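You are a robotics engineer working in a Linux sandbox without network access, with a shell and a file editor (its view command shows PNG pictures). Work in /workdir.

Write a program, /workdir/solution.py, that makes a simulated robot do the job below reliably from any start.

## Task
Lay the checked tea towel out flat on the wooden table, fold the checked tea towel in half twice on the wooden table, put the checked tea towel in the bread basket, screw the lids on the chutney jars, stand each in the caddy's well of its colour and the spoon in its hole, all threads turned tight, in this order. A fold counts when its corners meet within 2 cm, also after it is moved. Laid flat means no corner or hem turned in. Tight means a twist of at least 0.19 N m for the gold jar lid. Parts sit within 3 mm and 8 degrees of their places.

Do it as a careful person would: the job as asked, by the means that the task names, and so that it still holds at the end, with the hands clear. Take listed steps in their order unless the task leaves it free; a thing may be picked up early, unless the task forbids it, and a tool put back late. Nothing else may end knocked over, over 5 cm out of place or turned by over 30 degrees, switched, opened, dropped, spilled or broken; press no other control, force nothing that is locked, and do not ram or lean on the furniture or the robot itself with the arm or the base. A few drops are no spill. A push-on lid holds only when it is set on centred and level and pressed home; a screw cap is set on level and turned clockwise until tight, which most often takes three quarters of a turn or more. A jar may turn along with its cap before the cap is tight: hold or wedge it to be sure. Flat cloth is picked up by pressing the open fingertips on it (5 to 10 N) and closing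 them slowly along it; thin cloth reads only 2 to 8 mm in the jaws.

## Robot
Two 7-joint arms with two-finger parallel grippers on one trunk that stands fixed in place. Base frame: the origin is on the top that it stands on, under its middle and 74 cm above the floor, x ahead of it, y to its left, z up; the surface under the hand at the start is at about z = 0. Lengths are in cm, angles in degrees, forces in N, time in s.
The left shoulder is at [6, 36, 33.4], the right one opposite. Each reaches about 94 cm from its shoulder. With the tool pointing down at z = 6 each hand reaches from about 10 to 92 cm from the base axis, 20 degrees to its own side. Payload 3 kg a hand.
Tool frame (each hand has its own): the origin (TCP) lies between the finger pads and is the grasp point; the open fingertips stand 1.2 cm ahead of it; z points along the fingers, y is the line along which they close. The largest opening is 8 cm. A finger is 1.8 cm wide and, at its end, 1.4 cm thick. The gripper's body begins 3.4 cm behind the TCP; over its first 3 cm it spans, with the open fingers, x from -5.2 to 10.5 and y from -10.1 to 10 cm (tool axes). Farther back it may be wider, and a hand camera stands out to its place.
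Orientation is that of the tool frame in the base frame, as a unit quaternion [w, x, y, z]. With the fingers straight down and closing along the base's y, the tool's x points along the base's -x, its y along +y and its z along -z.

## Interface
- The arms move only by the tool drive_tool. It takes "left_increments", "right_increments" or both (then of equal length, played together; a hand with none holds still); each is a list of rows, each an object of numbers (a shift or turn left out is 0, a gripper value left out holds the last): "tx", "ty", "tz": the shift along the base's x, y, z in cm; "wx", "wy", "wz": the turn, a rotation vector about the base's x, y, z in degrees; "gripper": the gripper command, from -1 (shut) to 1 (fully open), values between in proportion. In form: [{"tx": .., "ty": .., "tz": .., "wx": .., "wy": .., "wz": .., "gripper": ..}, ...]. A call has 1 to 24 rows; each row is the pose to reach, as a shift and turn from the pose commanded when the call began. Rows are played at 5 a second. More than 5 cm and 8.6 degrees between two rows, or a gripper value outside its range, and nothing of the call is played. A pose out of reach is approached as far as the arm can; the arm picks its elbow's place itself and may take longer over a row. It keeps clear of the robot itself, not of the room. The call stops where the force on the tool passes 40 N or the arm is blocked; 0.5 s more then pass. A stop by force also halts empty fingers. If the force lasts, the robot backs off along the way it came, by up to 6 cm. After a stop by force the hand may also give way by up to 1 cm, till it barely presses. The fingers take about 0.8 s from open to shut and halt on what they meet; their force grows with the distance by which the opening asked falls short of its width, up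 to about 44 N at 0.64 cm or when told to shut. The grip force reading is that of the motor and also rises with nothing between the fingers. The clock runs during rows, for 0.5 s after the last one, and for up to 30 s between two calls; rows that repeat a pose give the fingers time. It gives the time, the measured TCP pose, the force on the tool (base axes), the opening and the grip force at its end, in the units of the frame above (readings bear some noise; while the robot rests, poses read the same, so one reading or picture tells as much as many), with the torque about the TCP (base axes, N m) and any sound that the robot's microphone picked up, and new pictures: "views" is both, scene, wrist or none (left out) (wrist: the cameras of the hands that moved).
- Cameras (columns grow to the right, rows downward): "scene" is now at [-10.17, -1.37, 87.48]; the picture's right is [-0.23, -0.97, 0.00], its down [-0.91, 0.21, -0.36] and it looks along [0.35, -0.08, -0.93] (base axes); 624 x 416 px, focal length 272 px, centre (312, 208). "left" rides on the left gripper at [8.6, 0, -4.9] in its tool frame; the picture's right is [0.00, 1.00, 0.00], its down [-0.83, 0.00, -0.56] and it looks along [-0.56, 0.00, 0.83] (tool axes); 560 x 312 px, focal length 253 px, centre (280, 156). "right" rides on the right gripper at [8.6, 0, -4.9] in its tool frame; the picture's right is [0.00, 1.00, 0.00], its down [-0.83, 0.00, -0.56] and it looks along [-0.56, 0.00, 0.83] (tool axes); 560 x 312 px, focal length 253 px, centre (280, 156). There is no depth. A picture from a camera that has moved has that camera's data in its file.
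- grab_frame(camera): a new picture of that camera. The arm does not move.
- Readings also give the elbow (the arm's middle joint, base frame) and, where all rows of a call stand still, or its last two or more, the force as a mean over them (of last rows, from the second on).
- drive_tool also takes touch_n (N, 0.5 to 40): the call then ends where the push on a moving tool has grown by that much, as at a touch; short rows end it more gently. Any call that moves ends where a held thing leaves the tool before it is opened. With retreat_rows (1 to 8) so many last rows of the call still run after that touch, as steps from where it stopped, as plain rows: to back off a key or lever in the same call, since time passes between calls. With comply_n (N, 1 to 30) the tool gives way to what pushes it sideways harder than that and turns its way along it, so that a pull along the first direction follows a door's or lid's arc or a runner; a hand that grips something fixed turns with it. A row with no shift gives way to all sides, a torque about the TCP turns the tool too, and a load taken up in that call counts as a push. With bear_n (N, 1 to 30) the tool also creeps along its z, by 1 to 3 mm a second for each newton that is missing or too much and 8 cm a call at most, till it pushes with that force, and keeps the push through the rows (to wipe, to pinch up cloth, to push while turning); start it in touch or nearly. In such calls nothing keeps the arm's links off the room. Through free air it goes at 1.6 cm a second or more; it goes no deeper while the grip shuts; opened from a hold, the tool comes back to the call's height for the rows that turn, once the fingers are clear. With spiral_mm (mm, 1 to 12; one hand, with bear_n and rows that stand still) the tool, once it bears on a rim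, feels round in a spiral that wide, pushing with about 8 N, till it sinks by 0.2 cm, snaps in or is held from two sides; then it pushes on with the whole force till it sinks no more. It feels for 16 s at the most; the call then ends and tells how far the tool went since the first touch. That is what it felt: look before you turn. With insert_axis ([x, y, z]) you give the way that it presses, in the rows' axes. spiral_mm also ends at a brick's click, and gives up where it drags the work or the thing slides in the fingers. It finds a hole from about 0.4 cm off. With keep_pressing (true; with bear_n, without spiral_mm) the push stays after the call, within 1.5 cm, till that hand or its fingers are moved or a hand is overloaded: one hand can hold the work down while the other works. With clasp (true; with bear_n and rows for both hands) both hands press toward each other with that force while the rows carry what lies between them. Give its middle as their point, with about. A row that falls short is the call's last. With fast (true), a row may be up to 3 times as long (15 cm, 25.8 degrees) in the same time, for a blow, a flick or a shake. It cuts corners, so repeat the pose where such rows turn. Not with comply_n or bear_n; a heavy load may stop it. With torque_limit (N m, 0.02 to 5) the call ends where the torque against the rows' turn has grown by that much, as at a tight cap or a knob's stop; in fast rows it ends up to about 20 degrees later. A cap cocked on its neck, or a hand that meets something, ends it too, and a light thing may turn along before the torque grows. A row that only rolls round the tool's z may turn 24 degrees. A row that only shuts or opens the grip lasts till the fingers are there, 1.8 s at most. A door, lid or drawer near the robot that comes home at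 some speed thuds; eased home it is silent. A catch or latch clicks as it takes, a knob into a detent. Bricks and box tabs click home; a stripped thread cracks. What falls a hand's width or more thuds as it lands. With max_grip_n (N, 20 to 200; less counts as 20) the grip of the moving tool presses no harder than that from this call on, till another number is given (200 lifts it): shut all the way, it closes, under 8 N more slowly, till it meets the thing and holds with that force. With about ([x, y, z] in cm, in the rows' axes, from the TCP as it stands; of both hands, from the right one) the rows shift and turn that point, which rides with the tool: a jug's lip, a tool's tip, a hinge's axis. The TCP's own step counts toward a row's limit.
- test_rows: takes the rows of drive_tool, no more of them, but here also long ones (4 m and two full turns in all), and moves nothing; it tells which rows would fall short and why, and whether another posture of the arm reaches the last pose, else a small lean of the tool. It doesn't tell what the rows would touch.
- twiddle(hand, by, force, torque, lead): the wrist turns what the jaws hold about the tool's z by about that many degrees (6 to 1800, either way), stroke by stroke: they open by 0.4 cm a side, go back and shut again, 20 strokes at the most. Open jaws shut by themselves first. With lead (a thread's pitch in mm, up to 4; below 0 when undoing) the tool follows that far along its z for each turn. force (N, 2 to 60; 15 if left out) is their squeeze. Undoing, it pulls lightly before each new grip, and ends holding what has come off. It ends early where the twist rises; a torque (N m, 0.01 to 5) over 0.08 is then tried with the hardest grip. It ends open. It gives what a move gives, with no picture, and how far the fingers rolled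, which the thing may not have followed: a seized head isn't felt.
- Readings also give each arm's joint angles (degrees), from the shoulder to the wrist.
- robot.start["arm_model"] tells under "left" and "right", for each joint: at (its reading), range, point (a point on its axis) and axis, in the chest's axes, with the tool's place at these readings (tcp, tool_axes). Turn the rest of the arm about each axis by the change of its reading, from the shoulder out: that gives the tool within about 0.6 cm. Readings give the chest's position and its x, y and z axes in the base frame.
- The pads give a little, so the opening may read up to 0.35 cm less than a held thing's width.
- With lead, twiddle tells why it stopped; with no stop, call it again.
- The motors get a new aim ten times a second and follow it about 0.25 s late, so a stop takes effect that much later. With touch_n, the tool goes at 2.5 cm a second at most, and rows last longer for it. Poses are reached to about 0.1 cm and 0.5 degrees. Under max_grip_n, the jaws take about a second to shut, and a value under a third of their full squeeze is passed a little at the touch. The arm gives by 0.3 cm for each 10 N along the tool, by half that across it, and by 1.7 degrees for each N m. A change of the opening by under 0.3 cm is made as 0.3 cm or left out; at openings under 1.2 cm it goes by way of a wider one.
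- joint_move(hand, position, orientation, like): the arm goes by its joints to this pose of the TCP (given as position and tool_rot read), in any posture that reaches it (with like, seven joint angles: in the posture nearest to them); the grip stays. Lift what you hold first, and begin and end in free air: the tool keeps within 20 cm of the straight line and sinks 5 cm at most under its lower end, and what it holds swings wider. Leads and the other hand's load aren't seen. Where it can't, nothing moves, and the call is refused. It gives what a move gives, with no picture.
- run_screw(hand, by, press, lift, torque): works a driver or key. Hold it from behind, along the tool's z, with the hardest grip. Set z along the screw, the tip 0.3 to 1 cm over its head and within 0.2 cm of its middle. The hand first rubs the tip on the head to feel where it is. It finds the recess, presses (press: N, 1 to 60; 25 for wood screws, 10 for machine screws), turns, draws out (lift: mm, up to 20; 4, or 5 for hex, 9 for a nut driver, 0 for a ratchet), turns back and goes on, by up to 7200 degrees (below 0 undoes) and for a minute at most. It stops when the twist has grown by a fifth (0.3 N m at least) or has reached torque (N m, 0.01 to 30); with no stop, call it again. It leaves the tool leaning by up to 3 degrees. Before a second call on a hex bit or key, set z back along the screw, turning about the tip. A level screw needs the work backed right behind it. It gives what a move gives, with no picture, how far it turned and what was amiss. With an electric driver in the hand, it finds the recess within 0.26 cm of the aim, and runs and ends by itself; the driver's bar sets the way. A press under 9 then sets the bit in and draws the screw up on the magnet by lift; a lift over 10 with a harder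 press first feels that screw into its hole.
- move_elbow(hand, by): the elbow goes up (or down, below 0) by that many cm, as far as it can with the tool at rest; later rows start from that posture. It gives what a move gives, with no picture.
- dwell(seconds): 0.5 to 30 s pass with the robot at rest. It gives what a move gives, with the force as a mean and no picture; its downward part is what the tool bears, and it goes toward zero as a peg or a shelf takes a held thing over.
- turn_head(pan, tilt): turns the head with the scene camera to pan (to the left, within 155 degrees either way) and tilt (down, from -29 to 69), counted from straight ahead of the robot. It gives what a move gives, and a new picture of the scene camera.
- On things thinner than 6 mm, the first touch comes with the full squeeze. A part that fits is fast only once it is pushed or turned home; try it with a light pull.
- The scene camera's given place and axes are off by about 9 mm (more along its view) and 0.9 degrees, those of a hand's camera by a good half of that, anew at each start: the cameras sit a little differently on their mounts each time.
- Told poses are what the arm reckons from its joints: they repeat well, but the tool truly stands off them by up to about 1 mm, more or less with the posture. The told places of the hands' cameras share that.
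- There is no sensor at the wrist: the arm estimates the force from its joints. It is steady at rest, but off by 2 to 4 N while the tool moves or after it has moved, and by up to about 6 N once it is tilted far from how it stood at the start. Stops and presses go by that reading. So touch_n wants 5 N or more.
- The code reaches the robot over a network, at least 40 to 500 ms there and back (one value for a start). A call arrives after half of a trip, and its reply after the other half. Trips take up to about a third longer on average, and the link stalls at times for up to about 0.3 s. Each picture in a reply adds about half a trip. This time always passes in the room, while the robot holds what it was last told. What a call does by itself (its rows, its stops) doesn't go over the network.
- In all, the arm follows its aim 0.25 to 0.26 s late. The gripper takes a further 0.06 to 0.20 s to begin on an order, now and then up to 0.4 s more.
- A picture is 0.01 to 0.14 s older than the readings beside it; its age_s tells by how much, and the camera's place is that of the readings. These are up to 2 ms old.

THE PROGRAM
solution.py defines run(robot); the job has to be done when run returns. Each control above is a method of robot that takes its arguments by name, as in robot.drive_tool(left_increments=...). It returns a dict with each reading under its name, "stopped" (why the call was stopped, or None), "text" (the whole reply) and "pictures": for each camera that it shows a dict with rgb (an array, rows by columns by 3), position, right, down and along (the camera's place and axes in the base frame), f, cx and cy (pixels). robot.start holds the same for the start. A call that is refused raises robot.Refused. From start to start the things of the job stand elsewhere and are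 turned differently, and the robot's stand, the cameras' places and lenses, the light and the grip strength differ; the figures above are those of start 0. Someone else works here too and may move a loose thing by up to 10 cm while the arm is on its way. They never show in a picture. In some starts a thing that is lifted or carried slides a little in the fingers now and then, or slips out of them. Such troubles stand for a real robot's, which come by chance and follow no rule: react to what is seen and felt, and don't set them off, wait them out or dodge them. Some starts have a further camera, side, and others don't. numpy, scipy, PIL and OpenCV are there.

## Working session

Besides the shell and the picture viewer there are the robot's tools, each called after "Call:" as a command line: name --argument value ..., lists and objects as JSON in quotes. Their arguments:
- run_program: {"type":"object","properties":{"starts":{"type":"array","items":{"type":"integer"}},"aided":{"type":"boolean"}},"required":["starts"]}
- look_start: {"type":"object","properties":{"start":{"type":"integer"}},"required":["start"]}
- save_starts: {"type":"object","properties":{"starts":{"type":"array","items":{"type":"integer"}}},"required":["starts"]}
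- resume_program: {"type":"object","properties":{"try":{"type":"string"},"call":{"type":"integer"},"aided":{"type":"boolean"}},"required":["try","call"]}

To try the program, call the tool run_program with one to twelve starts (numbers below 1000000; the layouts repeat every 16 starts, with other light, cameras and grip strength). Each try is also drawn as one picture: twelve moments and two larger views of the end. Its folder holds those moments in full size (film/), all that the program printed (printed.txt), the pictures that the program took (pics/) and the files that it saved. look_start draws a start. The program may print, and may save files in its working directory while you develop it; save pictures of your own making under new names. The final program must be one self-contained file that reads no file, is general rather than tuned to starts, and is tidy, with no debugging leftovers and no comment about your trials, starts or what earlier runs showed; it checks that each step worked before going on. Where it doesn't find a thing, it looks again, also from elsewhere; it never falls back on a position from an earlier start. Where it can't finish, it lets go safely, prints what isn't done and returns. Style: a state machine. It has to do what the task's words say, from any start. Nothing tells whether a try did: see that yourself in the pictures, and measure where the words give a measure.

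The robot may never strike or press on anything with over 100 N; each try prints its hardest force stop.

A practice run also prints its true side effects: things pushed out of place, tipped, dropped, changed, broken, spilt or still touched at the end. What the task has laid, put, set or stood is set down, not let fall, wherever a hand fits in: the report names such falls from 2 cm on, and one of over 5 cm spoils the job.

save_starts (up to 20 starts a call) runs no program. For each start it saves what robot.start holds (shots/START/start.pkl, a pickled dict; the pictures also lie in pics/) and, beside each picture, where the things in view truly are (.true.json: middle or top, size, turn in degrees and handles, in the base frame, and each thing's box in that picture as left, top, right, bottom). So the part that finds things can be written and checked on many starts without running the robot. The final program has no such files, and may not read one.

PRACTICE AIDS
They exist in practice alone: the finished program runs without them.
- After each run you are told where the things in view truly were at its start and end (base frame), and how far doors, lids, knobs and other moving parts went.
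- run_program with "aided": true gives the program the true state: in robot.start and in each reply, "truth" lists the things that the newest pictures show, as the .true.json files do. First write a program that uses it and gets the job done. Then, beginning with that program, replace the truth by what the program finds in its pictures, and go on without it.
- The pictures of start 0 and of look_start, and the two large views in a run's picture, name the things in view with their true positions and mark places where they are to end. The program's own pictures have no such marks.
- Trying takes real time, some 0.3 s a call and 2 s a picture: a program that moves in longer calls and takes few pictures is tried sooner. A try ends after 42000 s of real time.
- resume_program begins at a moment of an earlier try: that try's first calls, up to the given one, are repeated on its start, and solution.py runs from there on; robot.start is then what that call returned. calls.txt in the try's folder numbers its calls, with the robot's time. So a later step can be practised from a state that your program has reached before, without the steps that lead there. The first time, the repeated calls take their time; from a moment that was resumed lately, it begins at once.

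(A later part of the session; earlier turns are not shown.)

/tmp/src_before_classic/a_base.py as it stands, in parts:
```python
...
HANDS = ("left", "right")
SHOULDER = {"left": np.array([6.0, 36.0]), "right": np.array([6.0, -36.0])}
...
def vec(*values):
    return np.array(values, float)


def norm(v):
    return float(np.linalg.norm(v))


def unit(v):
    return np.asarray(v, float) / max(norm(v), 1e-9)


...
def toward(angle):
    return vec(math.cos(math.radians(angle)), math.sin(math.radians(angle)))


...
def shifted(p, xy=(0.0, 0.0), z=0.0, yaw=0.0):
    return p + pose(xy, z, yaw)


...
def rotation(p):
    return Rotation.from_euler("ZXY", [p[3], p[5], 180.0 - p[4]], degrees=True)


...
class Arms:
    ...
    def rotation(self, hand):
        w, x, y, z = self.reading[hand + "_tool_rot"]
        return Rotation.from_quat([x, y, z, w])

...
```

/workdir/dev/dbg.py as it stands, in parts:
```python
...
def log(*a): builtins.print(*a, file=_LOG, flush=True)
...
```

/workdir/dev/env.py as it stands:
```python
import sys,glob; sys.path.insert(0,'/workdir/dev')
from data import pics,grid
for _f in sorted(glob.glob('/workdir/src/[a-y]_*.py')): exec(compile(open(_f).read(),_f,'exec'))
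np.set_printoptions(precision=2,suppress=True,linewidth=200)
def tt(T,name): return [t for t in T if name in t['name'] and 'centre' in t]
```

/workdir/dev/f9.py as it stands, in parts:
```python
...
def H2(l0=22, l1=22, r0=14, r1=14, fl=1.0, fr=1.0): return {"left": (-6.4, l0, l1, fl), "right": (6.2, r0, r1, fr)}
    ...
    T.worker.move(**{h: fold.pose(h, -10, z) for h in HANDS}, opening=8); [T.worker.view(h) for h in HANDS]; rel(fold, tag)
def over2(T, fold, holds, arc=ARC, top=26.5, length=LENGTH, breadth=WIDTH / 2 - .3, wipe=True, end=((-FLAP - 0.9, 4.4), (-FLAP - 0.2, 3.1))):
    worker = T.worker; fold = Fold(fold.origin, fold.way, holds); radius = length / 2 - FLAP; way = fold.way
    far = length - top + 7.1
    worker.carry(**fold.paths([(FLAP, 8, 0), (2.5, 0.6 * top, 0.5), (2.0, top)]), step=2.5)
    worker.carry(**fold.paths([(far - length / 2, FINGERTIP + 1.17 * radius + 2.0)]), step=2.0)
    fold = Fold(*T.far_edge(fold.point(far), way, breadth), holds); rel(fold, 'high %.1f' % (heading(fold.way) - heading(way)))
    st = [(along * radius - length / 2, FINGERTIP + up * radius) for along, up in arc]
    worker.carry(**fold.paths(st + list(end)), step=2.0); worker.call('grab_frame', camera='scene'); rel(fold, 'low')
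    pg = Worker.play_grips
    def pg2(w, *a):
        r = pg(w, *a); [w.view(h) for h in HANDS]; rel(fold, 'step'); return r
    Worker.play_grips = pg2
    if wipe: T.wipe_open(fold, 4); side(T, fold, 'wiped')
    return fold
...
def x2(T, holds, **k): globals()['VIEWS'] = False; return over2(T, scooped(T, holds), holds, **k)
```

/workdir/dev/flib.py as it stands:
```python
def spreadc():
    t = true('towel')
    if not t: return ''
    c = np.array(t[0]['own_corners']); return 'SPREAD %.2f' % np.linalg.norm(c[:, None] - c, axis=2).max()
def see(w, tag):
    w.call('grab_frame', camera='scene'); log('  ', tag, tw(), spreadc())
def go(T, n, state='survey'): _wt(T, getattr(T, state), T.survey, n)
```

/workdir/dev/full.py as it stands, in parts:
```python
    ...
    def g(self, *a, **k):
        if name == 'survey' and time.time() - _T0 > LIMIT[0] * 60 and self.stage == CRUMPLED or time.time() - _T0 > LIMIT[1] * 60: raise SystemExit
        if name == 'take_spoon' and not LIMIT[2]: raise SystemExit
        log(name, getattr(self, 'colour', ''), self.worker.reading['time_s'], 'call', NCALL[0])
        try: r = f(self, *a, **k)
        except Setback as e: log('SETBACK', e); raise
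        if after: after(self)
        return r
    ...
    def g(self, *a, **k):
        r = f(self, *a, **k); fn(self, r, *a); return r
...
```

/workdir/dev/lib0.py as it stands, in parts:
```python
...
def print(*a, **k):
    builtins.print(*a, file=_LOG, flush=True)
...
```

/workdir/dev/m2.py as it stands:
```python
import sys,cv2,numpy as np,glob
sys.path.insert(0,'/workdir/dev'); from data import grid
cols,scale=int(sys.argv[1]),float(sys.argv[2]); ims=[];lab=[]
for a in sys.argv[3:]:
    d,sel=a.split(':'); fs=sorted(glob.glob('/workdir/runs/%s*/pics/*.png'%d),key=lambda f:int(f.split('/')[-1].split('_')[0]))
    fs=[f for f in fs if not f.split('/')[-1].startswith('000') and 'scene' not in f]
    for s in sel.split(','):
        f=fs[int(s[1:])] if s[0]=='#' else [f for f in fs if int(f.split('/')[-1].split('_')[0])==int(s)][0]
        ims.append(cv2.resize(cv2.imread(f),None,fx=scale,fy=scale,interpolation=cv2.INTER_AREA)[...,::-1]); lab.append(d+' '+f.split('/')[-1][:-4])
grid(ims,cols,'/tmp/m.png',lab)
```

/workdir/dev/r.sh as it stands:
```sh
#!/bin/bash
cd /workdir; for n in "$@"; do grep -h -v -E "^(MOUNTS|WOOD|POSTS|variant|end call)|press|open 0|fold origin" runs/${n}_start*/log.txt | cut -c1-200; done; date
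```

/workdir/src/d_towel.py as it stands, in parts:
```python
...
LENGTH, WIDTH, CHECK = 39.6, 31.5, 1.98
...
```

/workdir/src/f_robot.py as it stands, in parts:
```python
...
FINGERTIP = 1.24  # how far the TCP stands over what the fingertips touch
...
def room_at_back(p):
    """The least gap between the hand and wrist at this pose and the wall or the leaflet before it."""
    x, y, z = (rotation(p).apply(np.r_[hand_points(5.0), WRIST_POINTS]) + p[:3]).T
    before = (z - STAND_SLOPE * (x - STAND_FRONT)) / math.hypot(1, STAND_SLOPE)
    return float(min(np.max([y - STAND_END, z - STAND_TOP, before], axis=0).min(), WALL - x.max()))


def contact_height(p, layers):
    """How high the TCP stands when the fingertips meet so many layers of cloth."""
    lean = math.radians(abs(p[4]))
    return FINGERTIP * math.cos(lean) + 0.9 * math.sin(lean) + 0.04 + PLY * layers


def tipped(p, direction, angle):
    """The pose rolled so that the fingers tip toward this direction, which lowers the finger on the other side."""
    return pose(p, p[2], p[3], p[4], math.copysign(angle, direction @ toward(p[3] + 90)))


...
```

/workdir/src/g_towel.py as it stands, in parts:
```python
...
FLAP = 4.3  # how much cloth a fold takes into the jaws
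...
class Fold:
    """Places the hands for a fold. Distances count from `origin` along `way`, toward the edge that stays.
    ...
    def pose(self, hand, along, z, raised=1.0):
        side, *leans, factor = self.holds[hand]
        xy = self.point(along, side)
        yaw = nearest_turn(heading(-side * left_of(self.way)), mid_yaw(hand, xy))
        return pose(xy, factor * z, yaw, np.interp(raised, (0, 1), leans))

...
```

Call:
resume_program --try "122_start6" --call 204 --aided true

```text
start 6: the program ran to its end; ended at 387 s after 22 calls; force stops 0; side effects: none; picture: runs/126_start6/film.png
truly, at the start (base frame, cm): checked tea towel middle [22.6, -24.2, 1.8], its own corners [[19.6, -16.6, 0.1], [14.1, -22.2, 2.0], [29.0, -35.4, 0.3], [36.9, -20.6, 0.1]], 31% lying open; wooden table top [36.9, -26.2, 0.0], turned -90.0 degrees; bread basket top [22.2, -57.5, 0.5], turned -87.0 degrees; wooden caddy middle [20.6, 4.2, 1.2], turned -80.0 degrees; cilantro chutney jar middle [31.3, 18.7, 3.0], turned -92.0 degrees; tomato chutney jar middle [23.5, 18.9, 3.0], turned -92.0 degrees; chutney spoon middle [19.5, 15.8, 6.3], turned -92.0 degrees; gold jar lid middle [15.7, 19.1, 1.1], turned -92.0 degrees; gold jar lid middle [7.9, 19.3, 1.1], turned -92.0 degrees; leaflet middle [63.0, -21.8, 13.3], turned -87.0 degrees; bread basket middle [22.2, -57.5, 2.0], turned -87.0 degrees
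truly, at the end (base frame, cm): checked tea towel middle [56.2, 24.8, 0.4], its own corners [[65.1, 34.8, 0.1], [65.0, 31.8, 2.3], [63.8, 32.3, 0.1], [64.7, 31.9, 0.1]], 28% lying open; wooden table top [36.9, -26.2, 0.0], turned -90.0 degrees; bread basket top [22.2, -57.5, 0.5], turned -87.0 degrees; wooden caddy middle [20.6, 4.2, 1.2], turned -80.0 degrees; cilantro chutney jar middle [31.3, 18.7, 3.0], turned -92.0 degrees; tomato chutney jar middle [23.5, 18.9, 3.0], turned -92.0 degrees; chutney spoon middle [19.5, 15.8, 6.3], turned -92.0 degrees; gold jar lid middle [15.7, 19.1, 1.1], turned -92.0 degrees; gold jar lid middle [7.9, 19.3, 1.1], turned -92.0 degrees; narrow dish middle [19.6, 19.0, 1.3], turned -92.0 degrees; leaflet middle [68.1, 21.0, -20.2], turned -90.0 degrees; grey drying tray middle [40.9, 18.0, -31.8], turned -90.0 degrees; leaflet middle [63.0, -21.8, 13.3], turned -87.0 degrees
```

Call:
resume_program --try "122_start6" --call 204 --aided true

```text
start 6: the program ran to its end; ended at 382 s after 22 calls; force stops 0; side effects: none; picture: runs/127_start6/film.png
truly, at the start (base frame, cm): checked tea towel middle [22.6, -24.2, 1.8], its own corners [[19.6, -16.6, 0.1], [14.1, -22.2, 2.0], [29.0, -35.4, 0.3], [36.9, -20.6, 0.1]], 31% lying open; wooden table top [36.9, -26.2, 0.0], turned -90.0 degrees; bread basket top [22.2, -57.5, 0.5], turned -87.0 degrees; wooden caddy middle [20.6, 4.2, 1.2], turned -80.0 degrees; cilantro chutney jar middle [31.3, 18.7, 3.0], turned -92.0 degrees; tomato chutney jar middle [23.5, 18.9, 3.0], turned -92.0 degrees; chutney spoon middle [19.5, 15.8, 6.3], turned -92.0 degrees; gold jar lid middle [15.7, 19.1, 1.1], turned -92.0 degrees; gold jar lid middle [7.9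, 19.3, 1.1], turned -92.0 degrees; leaflet middle [63.0, -21.8, 13.3], turned -87.0 degrees; bread basket middle [22.2, -57.5, 2.0], turned -87.0 degrees
truly, at the end (base frame, cm): checked tea towel middle [56.1, 25.1, 0.6], its own corners [[65.3, 29.0, 1.9], [64.9, 29.0, 1.2], [64.0, 32.6, 0.1], [65.0, 32.1, 0.4]], 24% lying open; wooden table top [36.9, -26.2, 0.0], turned -90.0 degrees; wooden caddy middle [20.6, 4.2, 1.2], turned -80.0 degrees; cilantro chutney jar middle [31.3, 18.7, 3.0], turned -92.0 degrees; tomato chutney jar middle [23.5, 18.9, 3.0], turned -92.0 degrees; chutney spoon middle [19.5, 15.8, 6.3], turned -92.0 degrees; gold jar lid middle [15.7, 19.1, 1.1], turned -92.0 degrees; gold jar lid middle [7.9, 19.3, 1.1], turned -92.0 degrees; narrow dish middle [19.6, 19.0, 1.3], turned -92.0 degrees; leaflet middle [68.1, 21.0, -20.2], turned -90.0 degrees; grey drying tray middle [40.9, 18.0, -31.8], turned -90.0 degrees; leaflet middle [63.0, -21.8, 13.3], turned -87.0 degrees
```

```bash
cd /workdir && dev/r.sh 126 127; python3 dev/m2.py 3 1 126:#2,#4,#6,#3,#5,#7 127:#2,#4,#6,#3,#5,#7
```

```text
['114_start6', '2', '1', '204', 'x2(T,H2())']
   scoop l [60.55 17.38] w0.50 r [47.96 17.87] w0.43
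   high -7.0 c2 [-0.32 -6.7 ] 0:[-19.17  -1.08]|20.3 1:[-19.11  -0.87]|19.7 3:[-0.3  -0.66]|1.4 SPREAD 27.87
   low c2 [-0.32 -6.7 ] 0:[-4.48 -1.13]|2.0 1:[-4.31 -0.9 ]|1.4 3:[-0.37 -0.87]|1.1 SPREAD 4.99
   step c2 [-0.32 -6.7 ] 0:[ 2.59 -1.  ]|0.1 1:[-0.3  -1.26]|2.3 3:[-0.25 -0.95]|0.1 SPREAD 3.65
   step c2 [-0.22 -6.68] 0:[ 2.68 -0.88]|0.1 1:[-0.3  -1.26]|2.3 3:[-0.25 -0.95]|0.1 SPREAD 3.72
   wiped c2 [-0.22 -6.68] 0:[ 2.68 -0.88]|0.1 1:[-0.3  -1.26]|2.3 3:[-0.25 -0.95]|0.1 SPREAD 3.72
['114_start6', '2', '1', '204', 'x2(T,H2(),arc=((.2,1.14),(.43,.94),(.78,.48)))']
   scoop l [60.53 17.37] w0.63 r [47.94 17.89] w0.43
   high -6.3 c2 [-0.24 -6.66] 0:[-19.38  -0.94]|20.2 1:[-19.31  -0.73]|19.7 3:[-0.3  -0.65]|1.4 SPREAD 27.94
   low c2 [-0.34 -6.68] 0:[-4.37 -1.18]|2.0 1:[-4.3  -0.96]|1.6 3:[-0.27 -0.85]|0.8 SPREAD 4.91
   step c2 [-0.34 -6.68] 0:[-5.22 -1.61]|1.1 1:[-5.25 -1.41]|0.9 3:[-0.26 -0.95]|0.4 SPREAD 5.55
   step c2 [ 0.08 -6.81] 0:[-2.73 -1.33]|1.3 1:[-2.66 -1.12]|1.0 3:[-0.36 -0.97]|0.5 SPREAD 3.26
   wiped c2 [ 0.08 -6.81] 0:[-3.36 -1.83]|1.9 1:[-3.42 -1.43]|1.2 3:[-0.34 -1.06]|0.4 SPREAD 4.23
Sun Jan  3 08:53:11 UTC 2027
```

View /tmp/m.png

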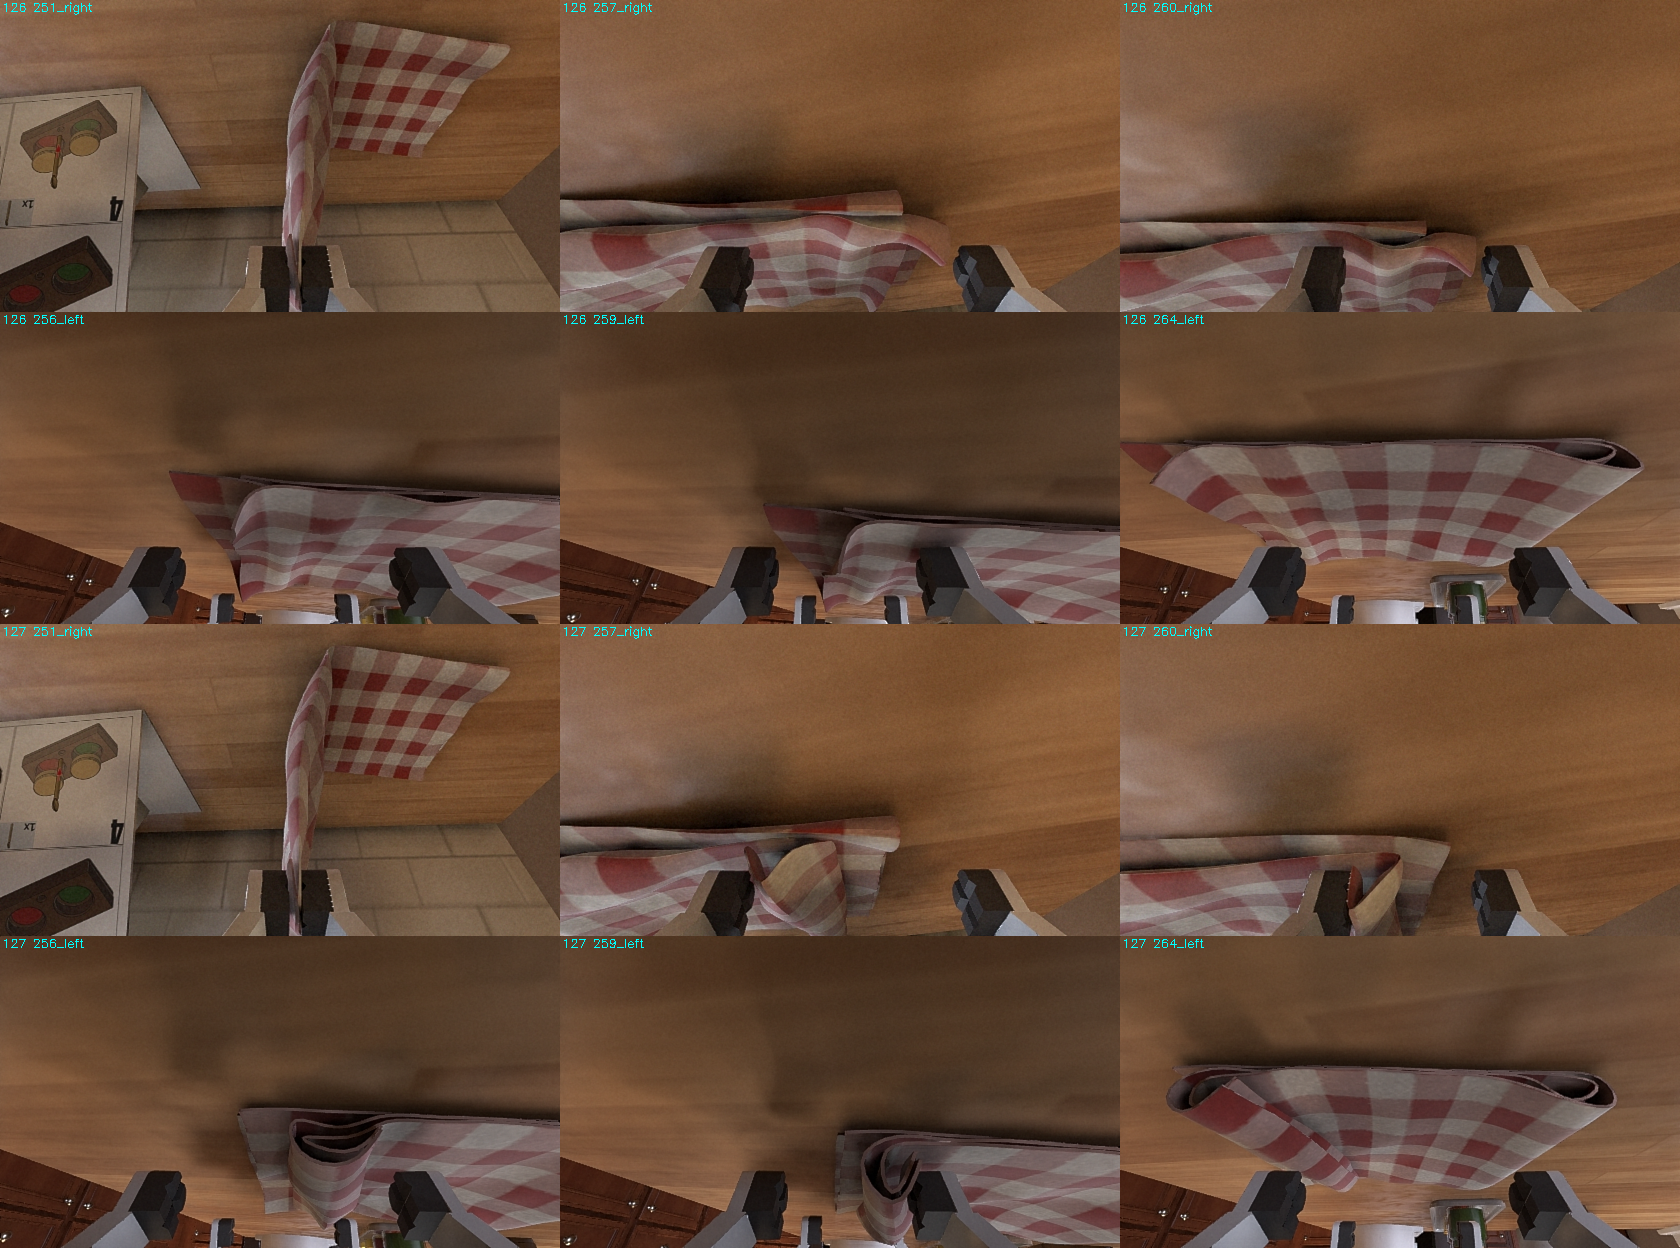

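```bash
cd /workdir && grep -h STOP runs/12[2-7]_start6/log.txt; tail -12 runs/127_start6/calls.txt | cut -c1-200; for s in 0 1 10 11 3 6 7 8; do echo -n "$s: "; grep -E "far_edge|scoop l" runs/114_start$s/log.txt | python3 -c "
import sys,re,numpy as np
for l in sys.stdin:
    if 'scoop' in l: print('|',re.findall(r'w(\S+)',l),end=' '); n=0; continue
    n+=1
    if n>1: continue
    m=re.findall(r'\[([^\[\]]+)\]',l); g,e=[np.array(x.split(),float) for x in m[:2]]; print(np.round(e-g,1),l.split('open')[0].split()[-1],end=' ')
print()"; done
```

```text
215 372.4 s grab_frame
216 374.6 s drive_tool
217 374.7 s grab_frame
218 374.9 s grab_frame
219 377.4 s drive_tool
220 377.6 s grab_frame
221 377.8 s grab_frame
222 379.5 s drive_tool
223 379.6 s grab_frame
224 381.5 s drive_tool
225 381.6 s grab_frame
226 381.9 s grab_frame
0: | ['0.13', '0.00'] | ['0.19', '0.26'] [ 0.9 -0.8] -0.7 | ['0.67', '0.42'] [ 2.7 -1.6] 77.7 
1: | ['0.29', '0.24'] [ 1.9 -0.2] 1.3 | ['0.39', '0.44'] [ 2.5 -0.5] 83.5 
10: | ['0.24', '0.24'] [ 2.8 -0.6] -0.7 | ['0.43', '0.46'] [0.6 0.1] 85.9 
11: | ['0.25', '0.25'] [ 2.9 -0.6] -0.0 | ['0.25', '0.32'] [0.9 0.4] 79.0 
3: | ['0.25', '0.22'] [ 2.5 -0.2] 0.2 | ['0.31', '0.34'] [1.2 0.3] 80.5 
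6: | ['0.24', '0.24'] [ 2.4 -0.9] -1.1 | ['0.24', '0.42'] [1.2 0. ] 80.5 
7: | ['0.24', '0.24'] [ 2.4 -0.5] -0.2 | ['0.24', '0.42'] [1.4 0.3] 80.4 
8: | ['0.18', '0.18'] [ 4.8 -0.7] 0.2 | ['0.18', '0.24'] | ['0.24', '0.27'] [ 2.1 -1.2] 84.0 
```

```bash
cd /workdir && sed -n 205,222p runs/127_start6/calls.txt | tr '\n' ';'; echo; sed -n 211,222p runs/122_start6/calls.txt | tr '\n' ';'; echo; cat runs/127_start6/printed.txt | head; ls runs/127_start6 runs/127_start6/pics | tr '\n' ' '; cat runs/127_start6/pics/259_left.json; cat runs/127_start6/pics/256_left.json; grep -n "STOP" runs/127_start6/log.txt
```

```text
205 355.8 s drive_tool;206 358.7 s drive_tool;207 362.5 s drive_tool;208 363.6 s drive_tool;209 366.6 s drive_tool;210 367.9 s drive_tool;211 368.0 s grab_frame;212 368.3 s grab_frame;213 372.0 s drive_tool;214 372.2 s grab_frame;215 372.4 s grab_frame;216 374.6 s drive_tool;217 374.7 s grab_frame;218 374.9 s grab_frame;219 377.4 s drive_tool;220 377.6 s grab_frame;221 377.8 s grab_frame;222 379.5 s drive_tool;
211 367.0 s drive_tool;212 368.6 s drive_tool;213 368.7 s grab_frame;214 369.0 s grab_frame;215 372.6 s drive_tool;216 372.7 s grab_frame;217 372.9 s grab_frame;218 373.2 s grab_frame;219 376.6 s drive_tool;220 378.0 s drive_tool;221 378.1 s grab_frame;222 378.4 s test_rows;
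runs/127_start6: calls.txt film film.png log.txt pics printed.txt solution.py  runs/127_start6/pics: 243_left.json 243_left.png 250_left.json 250_left.png 251_right.json 251_right.png 253_scene.json 253_scene.png 254_scene.json 254_scene.png 256_left.json 256_left.png 257_right.json 257_right.png 259_left.json 259_left.png 260_right.json 260_right.png 262_scene.json 262_scene.png 264_left.json 264_left.png 265_right.json 265_right.png {"position": [73.14, 30.46, 4.03], "right": [-0.1517, -0.986, -0.0684], "down": [-0.5564, 0.0279, 0.8305], "along": [-0.8169, 0.164, -0.5529], "f": 253.4, "cx": 280.0, "cy": 156.0, "age_s": 0.089}{"position": [72.91, 28.35, 4.88], "right": [-0.1511, -0.9861, -0.0691], "down": [-0.557, 0.0272, 0.8301], "along": [-0.8167, 0.1639, -0.5533], "f": 253.4, "cx": 280.0, "cy": 156.0, "age_s": 0.105}
```

```bash
cd /workdir && python3 - <<'EOF'
p='dev/f9.py'; s=open(p).read()
s=s.replace("r = pg(w, *a); [w.view","r = pg(w, *a); log('   reply', r, w.reading['stopped'], w.reading['text'][:700].replace('\\n', ' | ')); [w.view")
s=s.replace("length=LENGTH, breadth","flap=None, length=LENGTH, breadth")
s=s.replace("""    st = [(along * radius""","""    flap = flap or FLAP; radius = length / 2 - flap; end = ((-flap - 0.9, 4.4), (-flap - 0.2, 3.1)); globals()['FLAP'] = flap
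    st = [(along * radius""")
open(p,'w').write(s)
EOF
dev/build.sh dev/clib.py dev/flib.py dev/f9.py src/z_main.py dev/full.py dev/r5.py; cat > dev/resume.txt <<'EOF'
114_start6 2 1 204 x2(T,H2(),flap=5.4)
EOF
echo 0 > dev/variant.txt
```

```text
(no output)
```

Call:
resume_program --try "122_start6" --call 204 --aided true

```text
start 6: the program ran to its end; ended at 383 s after 22 calls; force stops 0; side effects: none; picture: runs/128_start6/film.png
truly, at the start (base frame, cm): checked tea towel middle [22.6, -24.2, 1.8], its own corners [[19.6, -16.6, 0.1], [14.1, -22.2, 2.0], [29.0, -35.4, 0.3], [36.9, -20.6, 0.1]], 31% lying open; wooden table top [36.9, -26.2, 0.0], turned -90.0 degrees; bread basket top [22.2, -57.5, 0.5], turned -87.0 degrees; wooden caddy middle [20.6, 4.2, 1.2], turned -80.0 degrees; cilantro chutney jar middle [31.3, 18.7, 3.0], turned -92.0 degrees; tomato chutney jar middle [23.5, 18.9, 3.0], turned -92.0 degrees; chutney spoon middle [19.5, 15.8, 6.3], turned -92.0 degrees; gold jar lid middle [15.7, 19.1, 1.1], turned -92.0 degrees; gold jar lid middle [7.9, 19.3, 1.1], turned -92.0 degrees; leaflet middle [63.0, -21.8, 13.3], turned -87.0 degrees; bread basket middle [22.2, -57.5, 2.0], turned -87.0 degrees
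truly, at the end (base frame, cm): checked tea towel middle [55.9, 23.2, 0.5], its own corners [[64.8, 31.4, 1.5], [64.4, 29.3, 2.5], [63.9, 31.8, 0.1], [64.8, 31.4, 0.5]], 26% lying open; wooden table top [36.9, -26.2, 0.0], turned -90.0 degrees; wooden caddy middle [20.6, 4.2, 1.2], turned -80.0 degrees; cilantro chutney jar middle [31.3, 18.7, 3.0], turned -92.0 degrees; tomato chutney jar middle [23.5, 18.9, 3.0], turned -92.0 degrees; chutney spoon middle [19.5, 15.8, 6.3], turned -92.0 degrees; gold jar lid middle [15.7, 19.1, 1.1], turned -92.0 degrees; gold jar lid middle [7.9, 19.3, 1.1], turned -92.0 degrees; narrow dish middle [19.6, 19.0, 1.3], turned -92.0 degrees; leaflet middle [68.1, 21.0, -20.2], turned -90.0 degrees; grey drying tray middle [40.9, 18.0, -31.8], turned -90.0 degrees; leaflet middle [63.0, -21.8, 13.3], turned -87.0 degrees
```

```bash
cd /workdir && dev/r.sh 128 | grep -v reply; grep reply runs/128_start6/log.txt
```

```text
['114_start6', '2', '1', '204', 'x2(T,H2(),flap=5.4)']
   scoop l [60.53 17.37] w0.51 r [47.94 17.89] w0.44
   high -7.9 c2 [-0.26 -6.74] 0:[-18.68  -1.25]|20.3 1:[-18.61  -1.03]|19.7 3:[-0.29 -0.66]|1.4 SPREAD 27.54
   low c2 [-0.26 -6.74] 0:[-5.59 -1.11]|2.1 1:[-5.53 -0.9 ]|1.5 3:[-0.27 -0.76]|1.1 SPREAD 6.04
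   step c2 [-0.26 -6.74] 0:[-0.23 -0.96]|1.5 1:[-3.21 -0.78]|2.6 3:[-0.23 -0.96]|0.5 SPREAD 4.14
   step c2 [-0.26 -6.74] 0:[-0.23 -0.96]|1.5 1:[-1.43 -1.07]|1.7 3:[-0.23 -0.96]|0.5 SPREAD 2.40
   wiped c2 [-0.26 -6.74] 0:[-0.23 -0.96]|1.5 1:[-2.37 -0.94]|2.5 3:[-0.23 -0.96]|0.5 SPREAD 3.50
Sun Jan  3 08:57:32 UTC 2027
   reply True None time_s: 375.1 | left_position: [62.98, 28.48, 3.66] | left_tool_rot: [-0.051, 0.978, -0.079, -0.185] | left_ft_force: [-2.6, 2.5, 0.2] | left_torque: [-0.25, -0.4, -0.09] | left_width: 8.0 | left_gripper_force: 0.0 | left_joint angles: [141.8, -63.2, -123.1, 97.6, -54.3, 77.8, -149.5] | left_elbow: [34.01, 49.28, 43.59] | right_position: [50.58, 30.71, 3.51] | right_tool_rot: [0.126, 0.096, 0.987, 0.023] | right_ft_force: [1.5, 0.9, 1.7] | right_torque: [0.13, 0.26, -0.05] | right_width: 7.96 | right_gripper_force: 0.2 | right_joint angles: [38.8, 74.2, 37.0, 54.9, -57.3, 57.3, 92.1] | right_elbow: [28.0, -11.98, 35.61] | left joints allow a turn about the tool's z of: [60.0, -280.0] | right joints allow a turn about the tool'
   reply True None time_s: 378.4 | left_position: [63.54, 31.72, 3.2] | left_tool_rot: [-0.052, 0.977, -0.083, -0.188] | left_ft_force: [-2.0, 1.7, 0.5] | left_torque: [-0.19, -0.13, 0.04] | left_width: 2.71 | left_gripper_force: 0.0 | left_joint angles: [140.1, -63.1, -124.4, 96.6, -54.4, 77.9, -153.1] | left_elbow: [33.57, 50.21, 43.6] | right_position: [51.05, 33.33, 3.19] | right_tool_rot: [0.121, 0.095, 0.988, 0.023] | right_ft_force: [3.3, 2.0, 1.4] | right_torque: [-0.15, 0.39, 0.04] | right_width: 2.75 | right_gripper_force: 0.1 | right_joint angles: [52.0, 85.8, 26.6, 26.6, -41.9, 63.7, 80.6] | right_elbow: [22.8, -8.51, 28.31] | right hand out of reach, approached as far as the arm can: row 10 (row 10: the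 arm is stretched; short by 
```

```bash
cd /workdir; python3 dev/fold.py 114 | cut -c1-110 | grep -v -E "gain|sket"; grep -h far_edge runs/12[2-8]_start6/log.txt | cut -c1-58
```

```text
start0
  once@246 w0.13/w0.00 R(-30.7,0.4|0.7) L(30.7,0.8|0.1)
  once@269 w0.19/w0.26 R(-0.2,0.0|1.3) L(1.1,-1.0|1.8)
start1
  once@271 w0.29/w0.24 R(0.0,-0.2|1.0) L(0.3,-0.3|1.4)
start10
  once@178 w0.24/w0.24 R(-0.1,0.1|0.9) L(0.6,-0.6|1.3)
start11
  once@168 w0.25/w0.25 R(-0.2,-0.3|1.1) L(0.2,-0.3|1.3)
start12
  once@201 w0.24/w0.24 R(-0.2,-0.1|1.1) L(0.1,-0.2|1.6)
start2
start3
  once@160 w0.25/w0.22 R(-0.2,0.0|1.0) L(1.1,-0.8|1.4)
start6
  once@152 w0.24/w0.24 R(-0.4,-0.2|1.1) L(1.1,-0.4|1.4)
start7
  once@144 w0.24/w0.24 R(-0.1,-0.2|0.9) L(0.7,-0.6|1.2)
start8
  once@263 w0.18/w0.18 R(-3.7,-0.9|2.9) L(2.4,-1.8|1.5)
   far_edge [64.02 29.58] -> [64.22 29.04] -1.3 open 0.54 
   far_edge [54.8  33.49] -> [56.68 33.34] 76.5 open 0.26 
   far_edge [54.76 33.34] -> [55.49 34.68] 80.0 open 0.27 
   far_edge [54.76 33.34] -> [55.68 34.32] 78.3 open 0.27 
   far_edge [54.77 33.51] -> [57.24 33.59] 80.8 open 0.26 
   far_edge [54.8  33.52] -> [57.25 33.55] 81.3 open 0.27 
   far_edge [54.8  33.52] -> [57.32 33.26] 79.7 open 0.26 
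```

```bash
cd /workdir && cat > dev/reach.py <<'EOF'
exec(open('/workdir/dev/env.py').read())
def excess(h,p):
    z=rotation(p).apply([0,0,1]); S=np.r_[SHOULDER[h],33.4]; F=p[:3]-21*z; d=F-S; d=unit(d-(d@z)*z); return norm(F-8.8*d-S)-71.1
def at(fold,hand,along,up,width,roll,flap=4.3):
    p, slope = fold.pose(hand, along - flap + width / 2, 0), math.sin(math.radians(roll))
    return tipped(shifted(p, -FINGERTIP * slope * fold.way, contact_height(p,4) + up + (width / 2 + 1.4) * slope), fold.way, roll)
if __name__=='__main__':
  print('128',excess('right',pose((51.05,33.33),3.19,-10,14,4)))
  def show(tag,f):
    print(tag,*['%s e%.1f b%.1f'%(s[::3],excess('right',at(f,'right',*s)),min(room_at_back(at(f,h,*s)) for h in HANDS)) for s in((-2.2,.2,8,4),(.9,.2,5.4,4),(2.3,.8,4,10),(4.3,0,2.7,4),(4.3,0,2.7,16))])
  H=lambda r:{"left":(-6.4,22,22,1),"right":(6.2,r,r,1)}
  for o,r in(((57.25,33.55),14),((55.5,34.7),14),((55.5,34.7),22),((53.5,34.7),22),((53.5,33.7),20)): show((o,r),Fold(vec(*o),toward(80),H(r)))
  for l in(-15,-8,0):
    for o in((64.2,29.0),(63,29.),(62,29)): show((o,l),Fold(vec(*o),toward(-1),{"left":(18.5,0,0,1),"right":(-17.5,l,l,1)}))
  for x in(0,-2.5):
    for far in(33.5,32.5,31.5):
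      f=Fold(vec(54.8+x,far),toward(88),H(14)); g=Fold(vec(56.5+x*.7,far),toward(79),H(14))
      print(x,far,[round(room_at_back(p),1) for p in(f.pose('left',-18.2,26.5),f.pose('left',-19.8,21.4),g.pose('left',-18.05,17.9),g.pose('left',-13.5,15))])
EOF
python3 dev/reach.py; sed -n 170,176p runs/122_start6/calls.txt | tr '\n' ' '
```

```text
128 0.5574235207022866
((57.25, 33.55), 14) (-2.2, 4) e-0.6 b0.0 (0.9, 4) e1.1 b-0.3 (2.3, 10) e-0.1 b0.0 (4.3, 4) e3.1 b-0.6 (4.3, 16) e-0.3 b0.2
((55.5, 34.7), 14) (-2.2, 4) e-0.4 b1.8 (0.9, 4) e1.3 b1.5 (2.3, 10) e0.0 b1.8 (4.3, 4) e3.2 b1.1 (4.3, 16) e-0.2 b2.0
((55.5, 34.7), 22) (-2.2, 4) e-1.0 b1.8 (0.9, 4) e0.7 b1.5 (2.3, 10) e-0.5 b1.8 (4.3, 4) e2.7 b1.1 (4.3, 16) e-0.5 b2.0
((53.5, 34.7), 22) (-2.2, 4) e-1.9 b3.8 (0.9, 4) e-0.2 b3.5 (2.3, 10) e-1.4 b3.8 (4.3, 4) e1.8 b3.1 (4.3, 16) e-1.4 b4.0
((53.5, 33.7), 20) (-2.2, 4) e-2.7 b3.8 (0.9, 4) e-1.0 b3.5 (2.3, 10) e-2.1 b3.8 (4.3, 4) e1.0 b3.1 (4.3, 16) e-2.3 b4.0
((64.2, 29.0), -15) (-2.2, 4) e-3.5 b-0.8 (0.9, 4) e-2.2 b-0.8 (2.3, 10) e-3.4 b-0.8 (4.3, 4) e-0.7 b-0.9 (4.3, 16) e-3.7 b-0.8
((63, 29.0), -15) (-2.2, 4) e-4.3 b-0.8 (0.9, 4) e-3.1 b-0.8 (2.3, 10) e-4.2 b-0.8 (4.3, 4) e-1.6 b-0.9 (4.3, 16) e-4.6 b-0.8
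((62, 29), -15) (-2.2, 4) e-5.0 b-0.8 (0.9, 4) e-3.8 b-0.8 (2.3, 10) e-4.9 b-0.8 (4.3, 4) e-2.3 b-0.9 (4.3, 16) e-5.2 b-0.8
((64.2, 29.0), -8) (-2.2, 4) e-5.3 b-1.6 (0.9, 4) e-4.0 b-1.6 (2.3, 10) e-5.1 b-1.6 (4.3, 4) e-2.4 b-1.7 (4.3, 16) e-5.4 b-1.7
((63, 29.0), -8) (-2.2, 4) e-6.1 b-1.6 (0.9, 4) e-4.9 b-1.6 (2.3, 10) e-6.0 b-1.6 (4.3, 4) e-3.3 b-1.7 (4.3, 16) e-6.3 b-1.7
((62, 29), -8) (-2.2, 4) e-6.9 b-1.6 (0.9, 4) e-5.6 b-1.6 (2.3, 10) e-6.7 b-1.6 (4.3, 4) e-4.1 b-1.7 (4.3, 16) e-7.0 b-1.7
((64.2, 29.0), 0) (-2.2, 4) e-7.1 b-2.4 (0.9, 4) e-5.8 b-2.4 (2.3, 10) e-6.9 b-2.4 (4.3, 4) e-4.2 b-2.4 (4.3, 16) e-7.2 b-2.4
((63, 29.0), 0) (-2.2, 4) e-8.0 b-2.4 (0.9, 4) e-6.7 b-2.4 (2.3, 10) e-7.8 b-2.4 (4.3, 4) e-5.1 b-2.4 (4.3, 16) e-8.0 b-2.4
((62, 29), 0) (-2.2, 4) e-8.8 b-2.4 (0.9, 4) e-7.4 b-2.4 (2.3, 10) e-8.5 b-2.4 (4.3, 4) e-5.9 b-2.4 (4.3, 16) e-8.8 b-2.4
0 33.5 [1.9, 0.1, 0.3, 2.7]
0 32.5 [1.9, -0.9, -0.6, 2.7]
0 31.5 [1.9, -1.9, -1.3, 2.7]
-2.5 33.5 [1.9, 0.1, 0.3, 4.5]
-2.5 32.5 [1.9, -0.7, -0.3, 3.7]
-2.5 31.5 [1.9, -0.7, -0.3, 2.7]
170 293.7 s grab_frame 171 294.0 s grab_frame 172 296.8 s drive_tool 173 297.0 s grab_frame 174 297.2 s grab_frame 175 297.4 s grab_frame 176 302.3 s drive_tool 
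```

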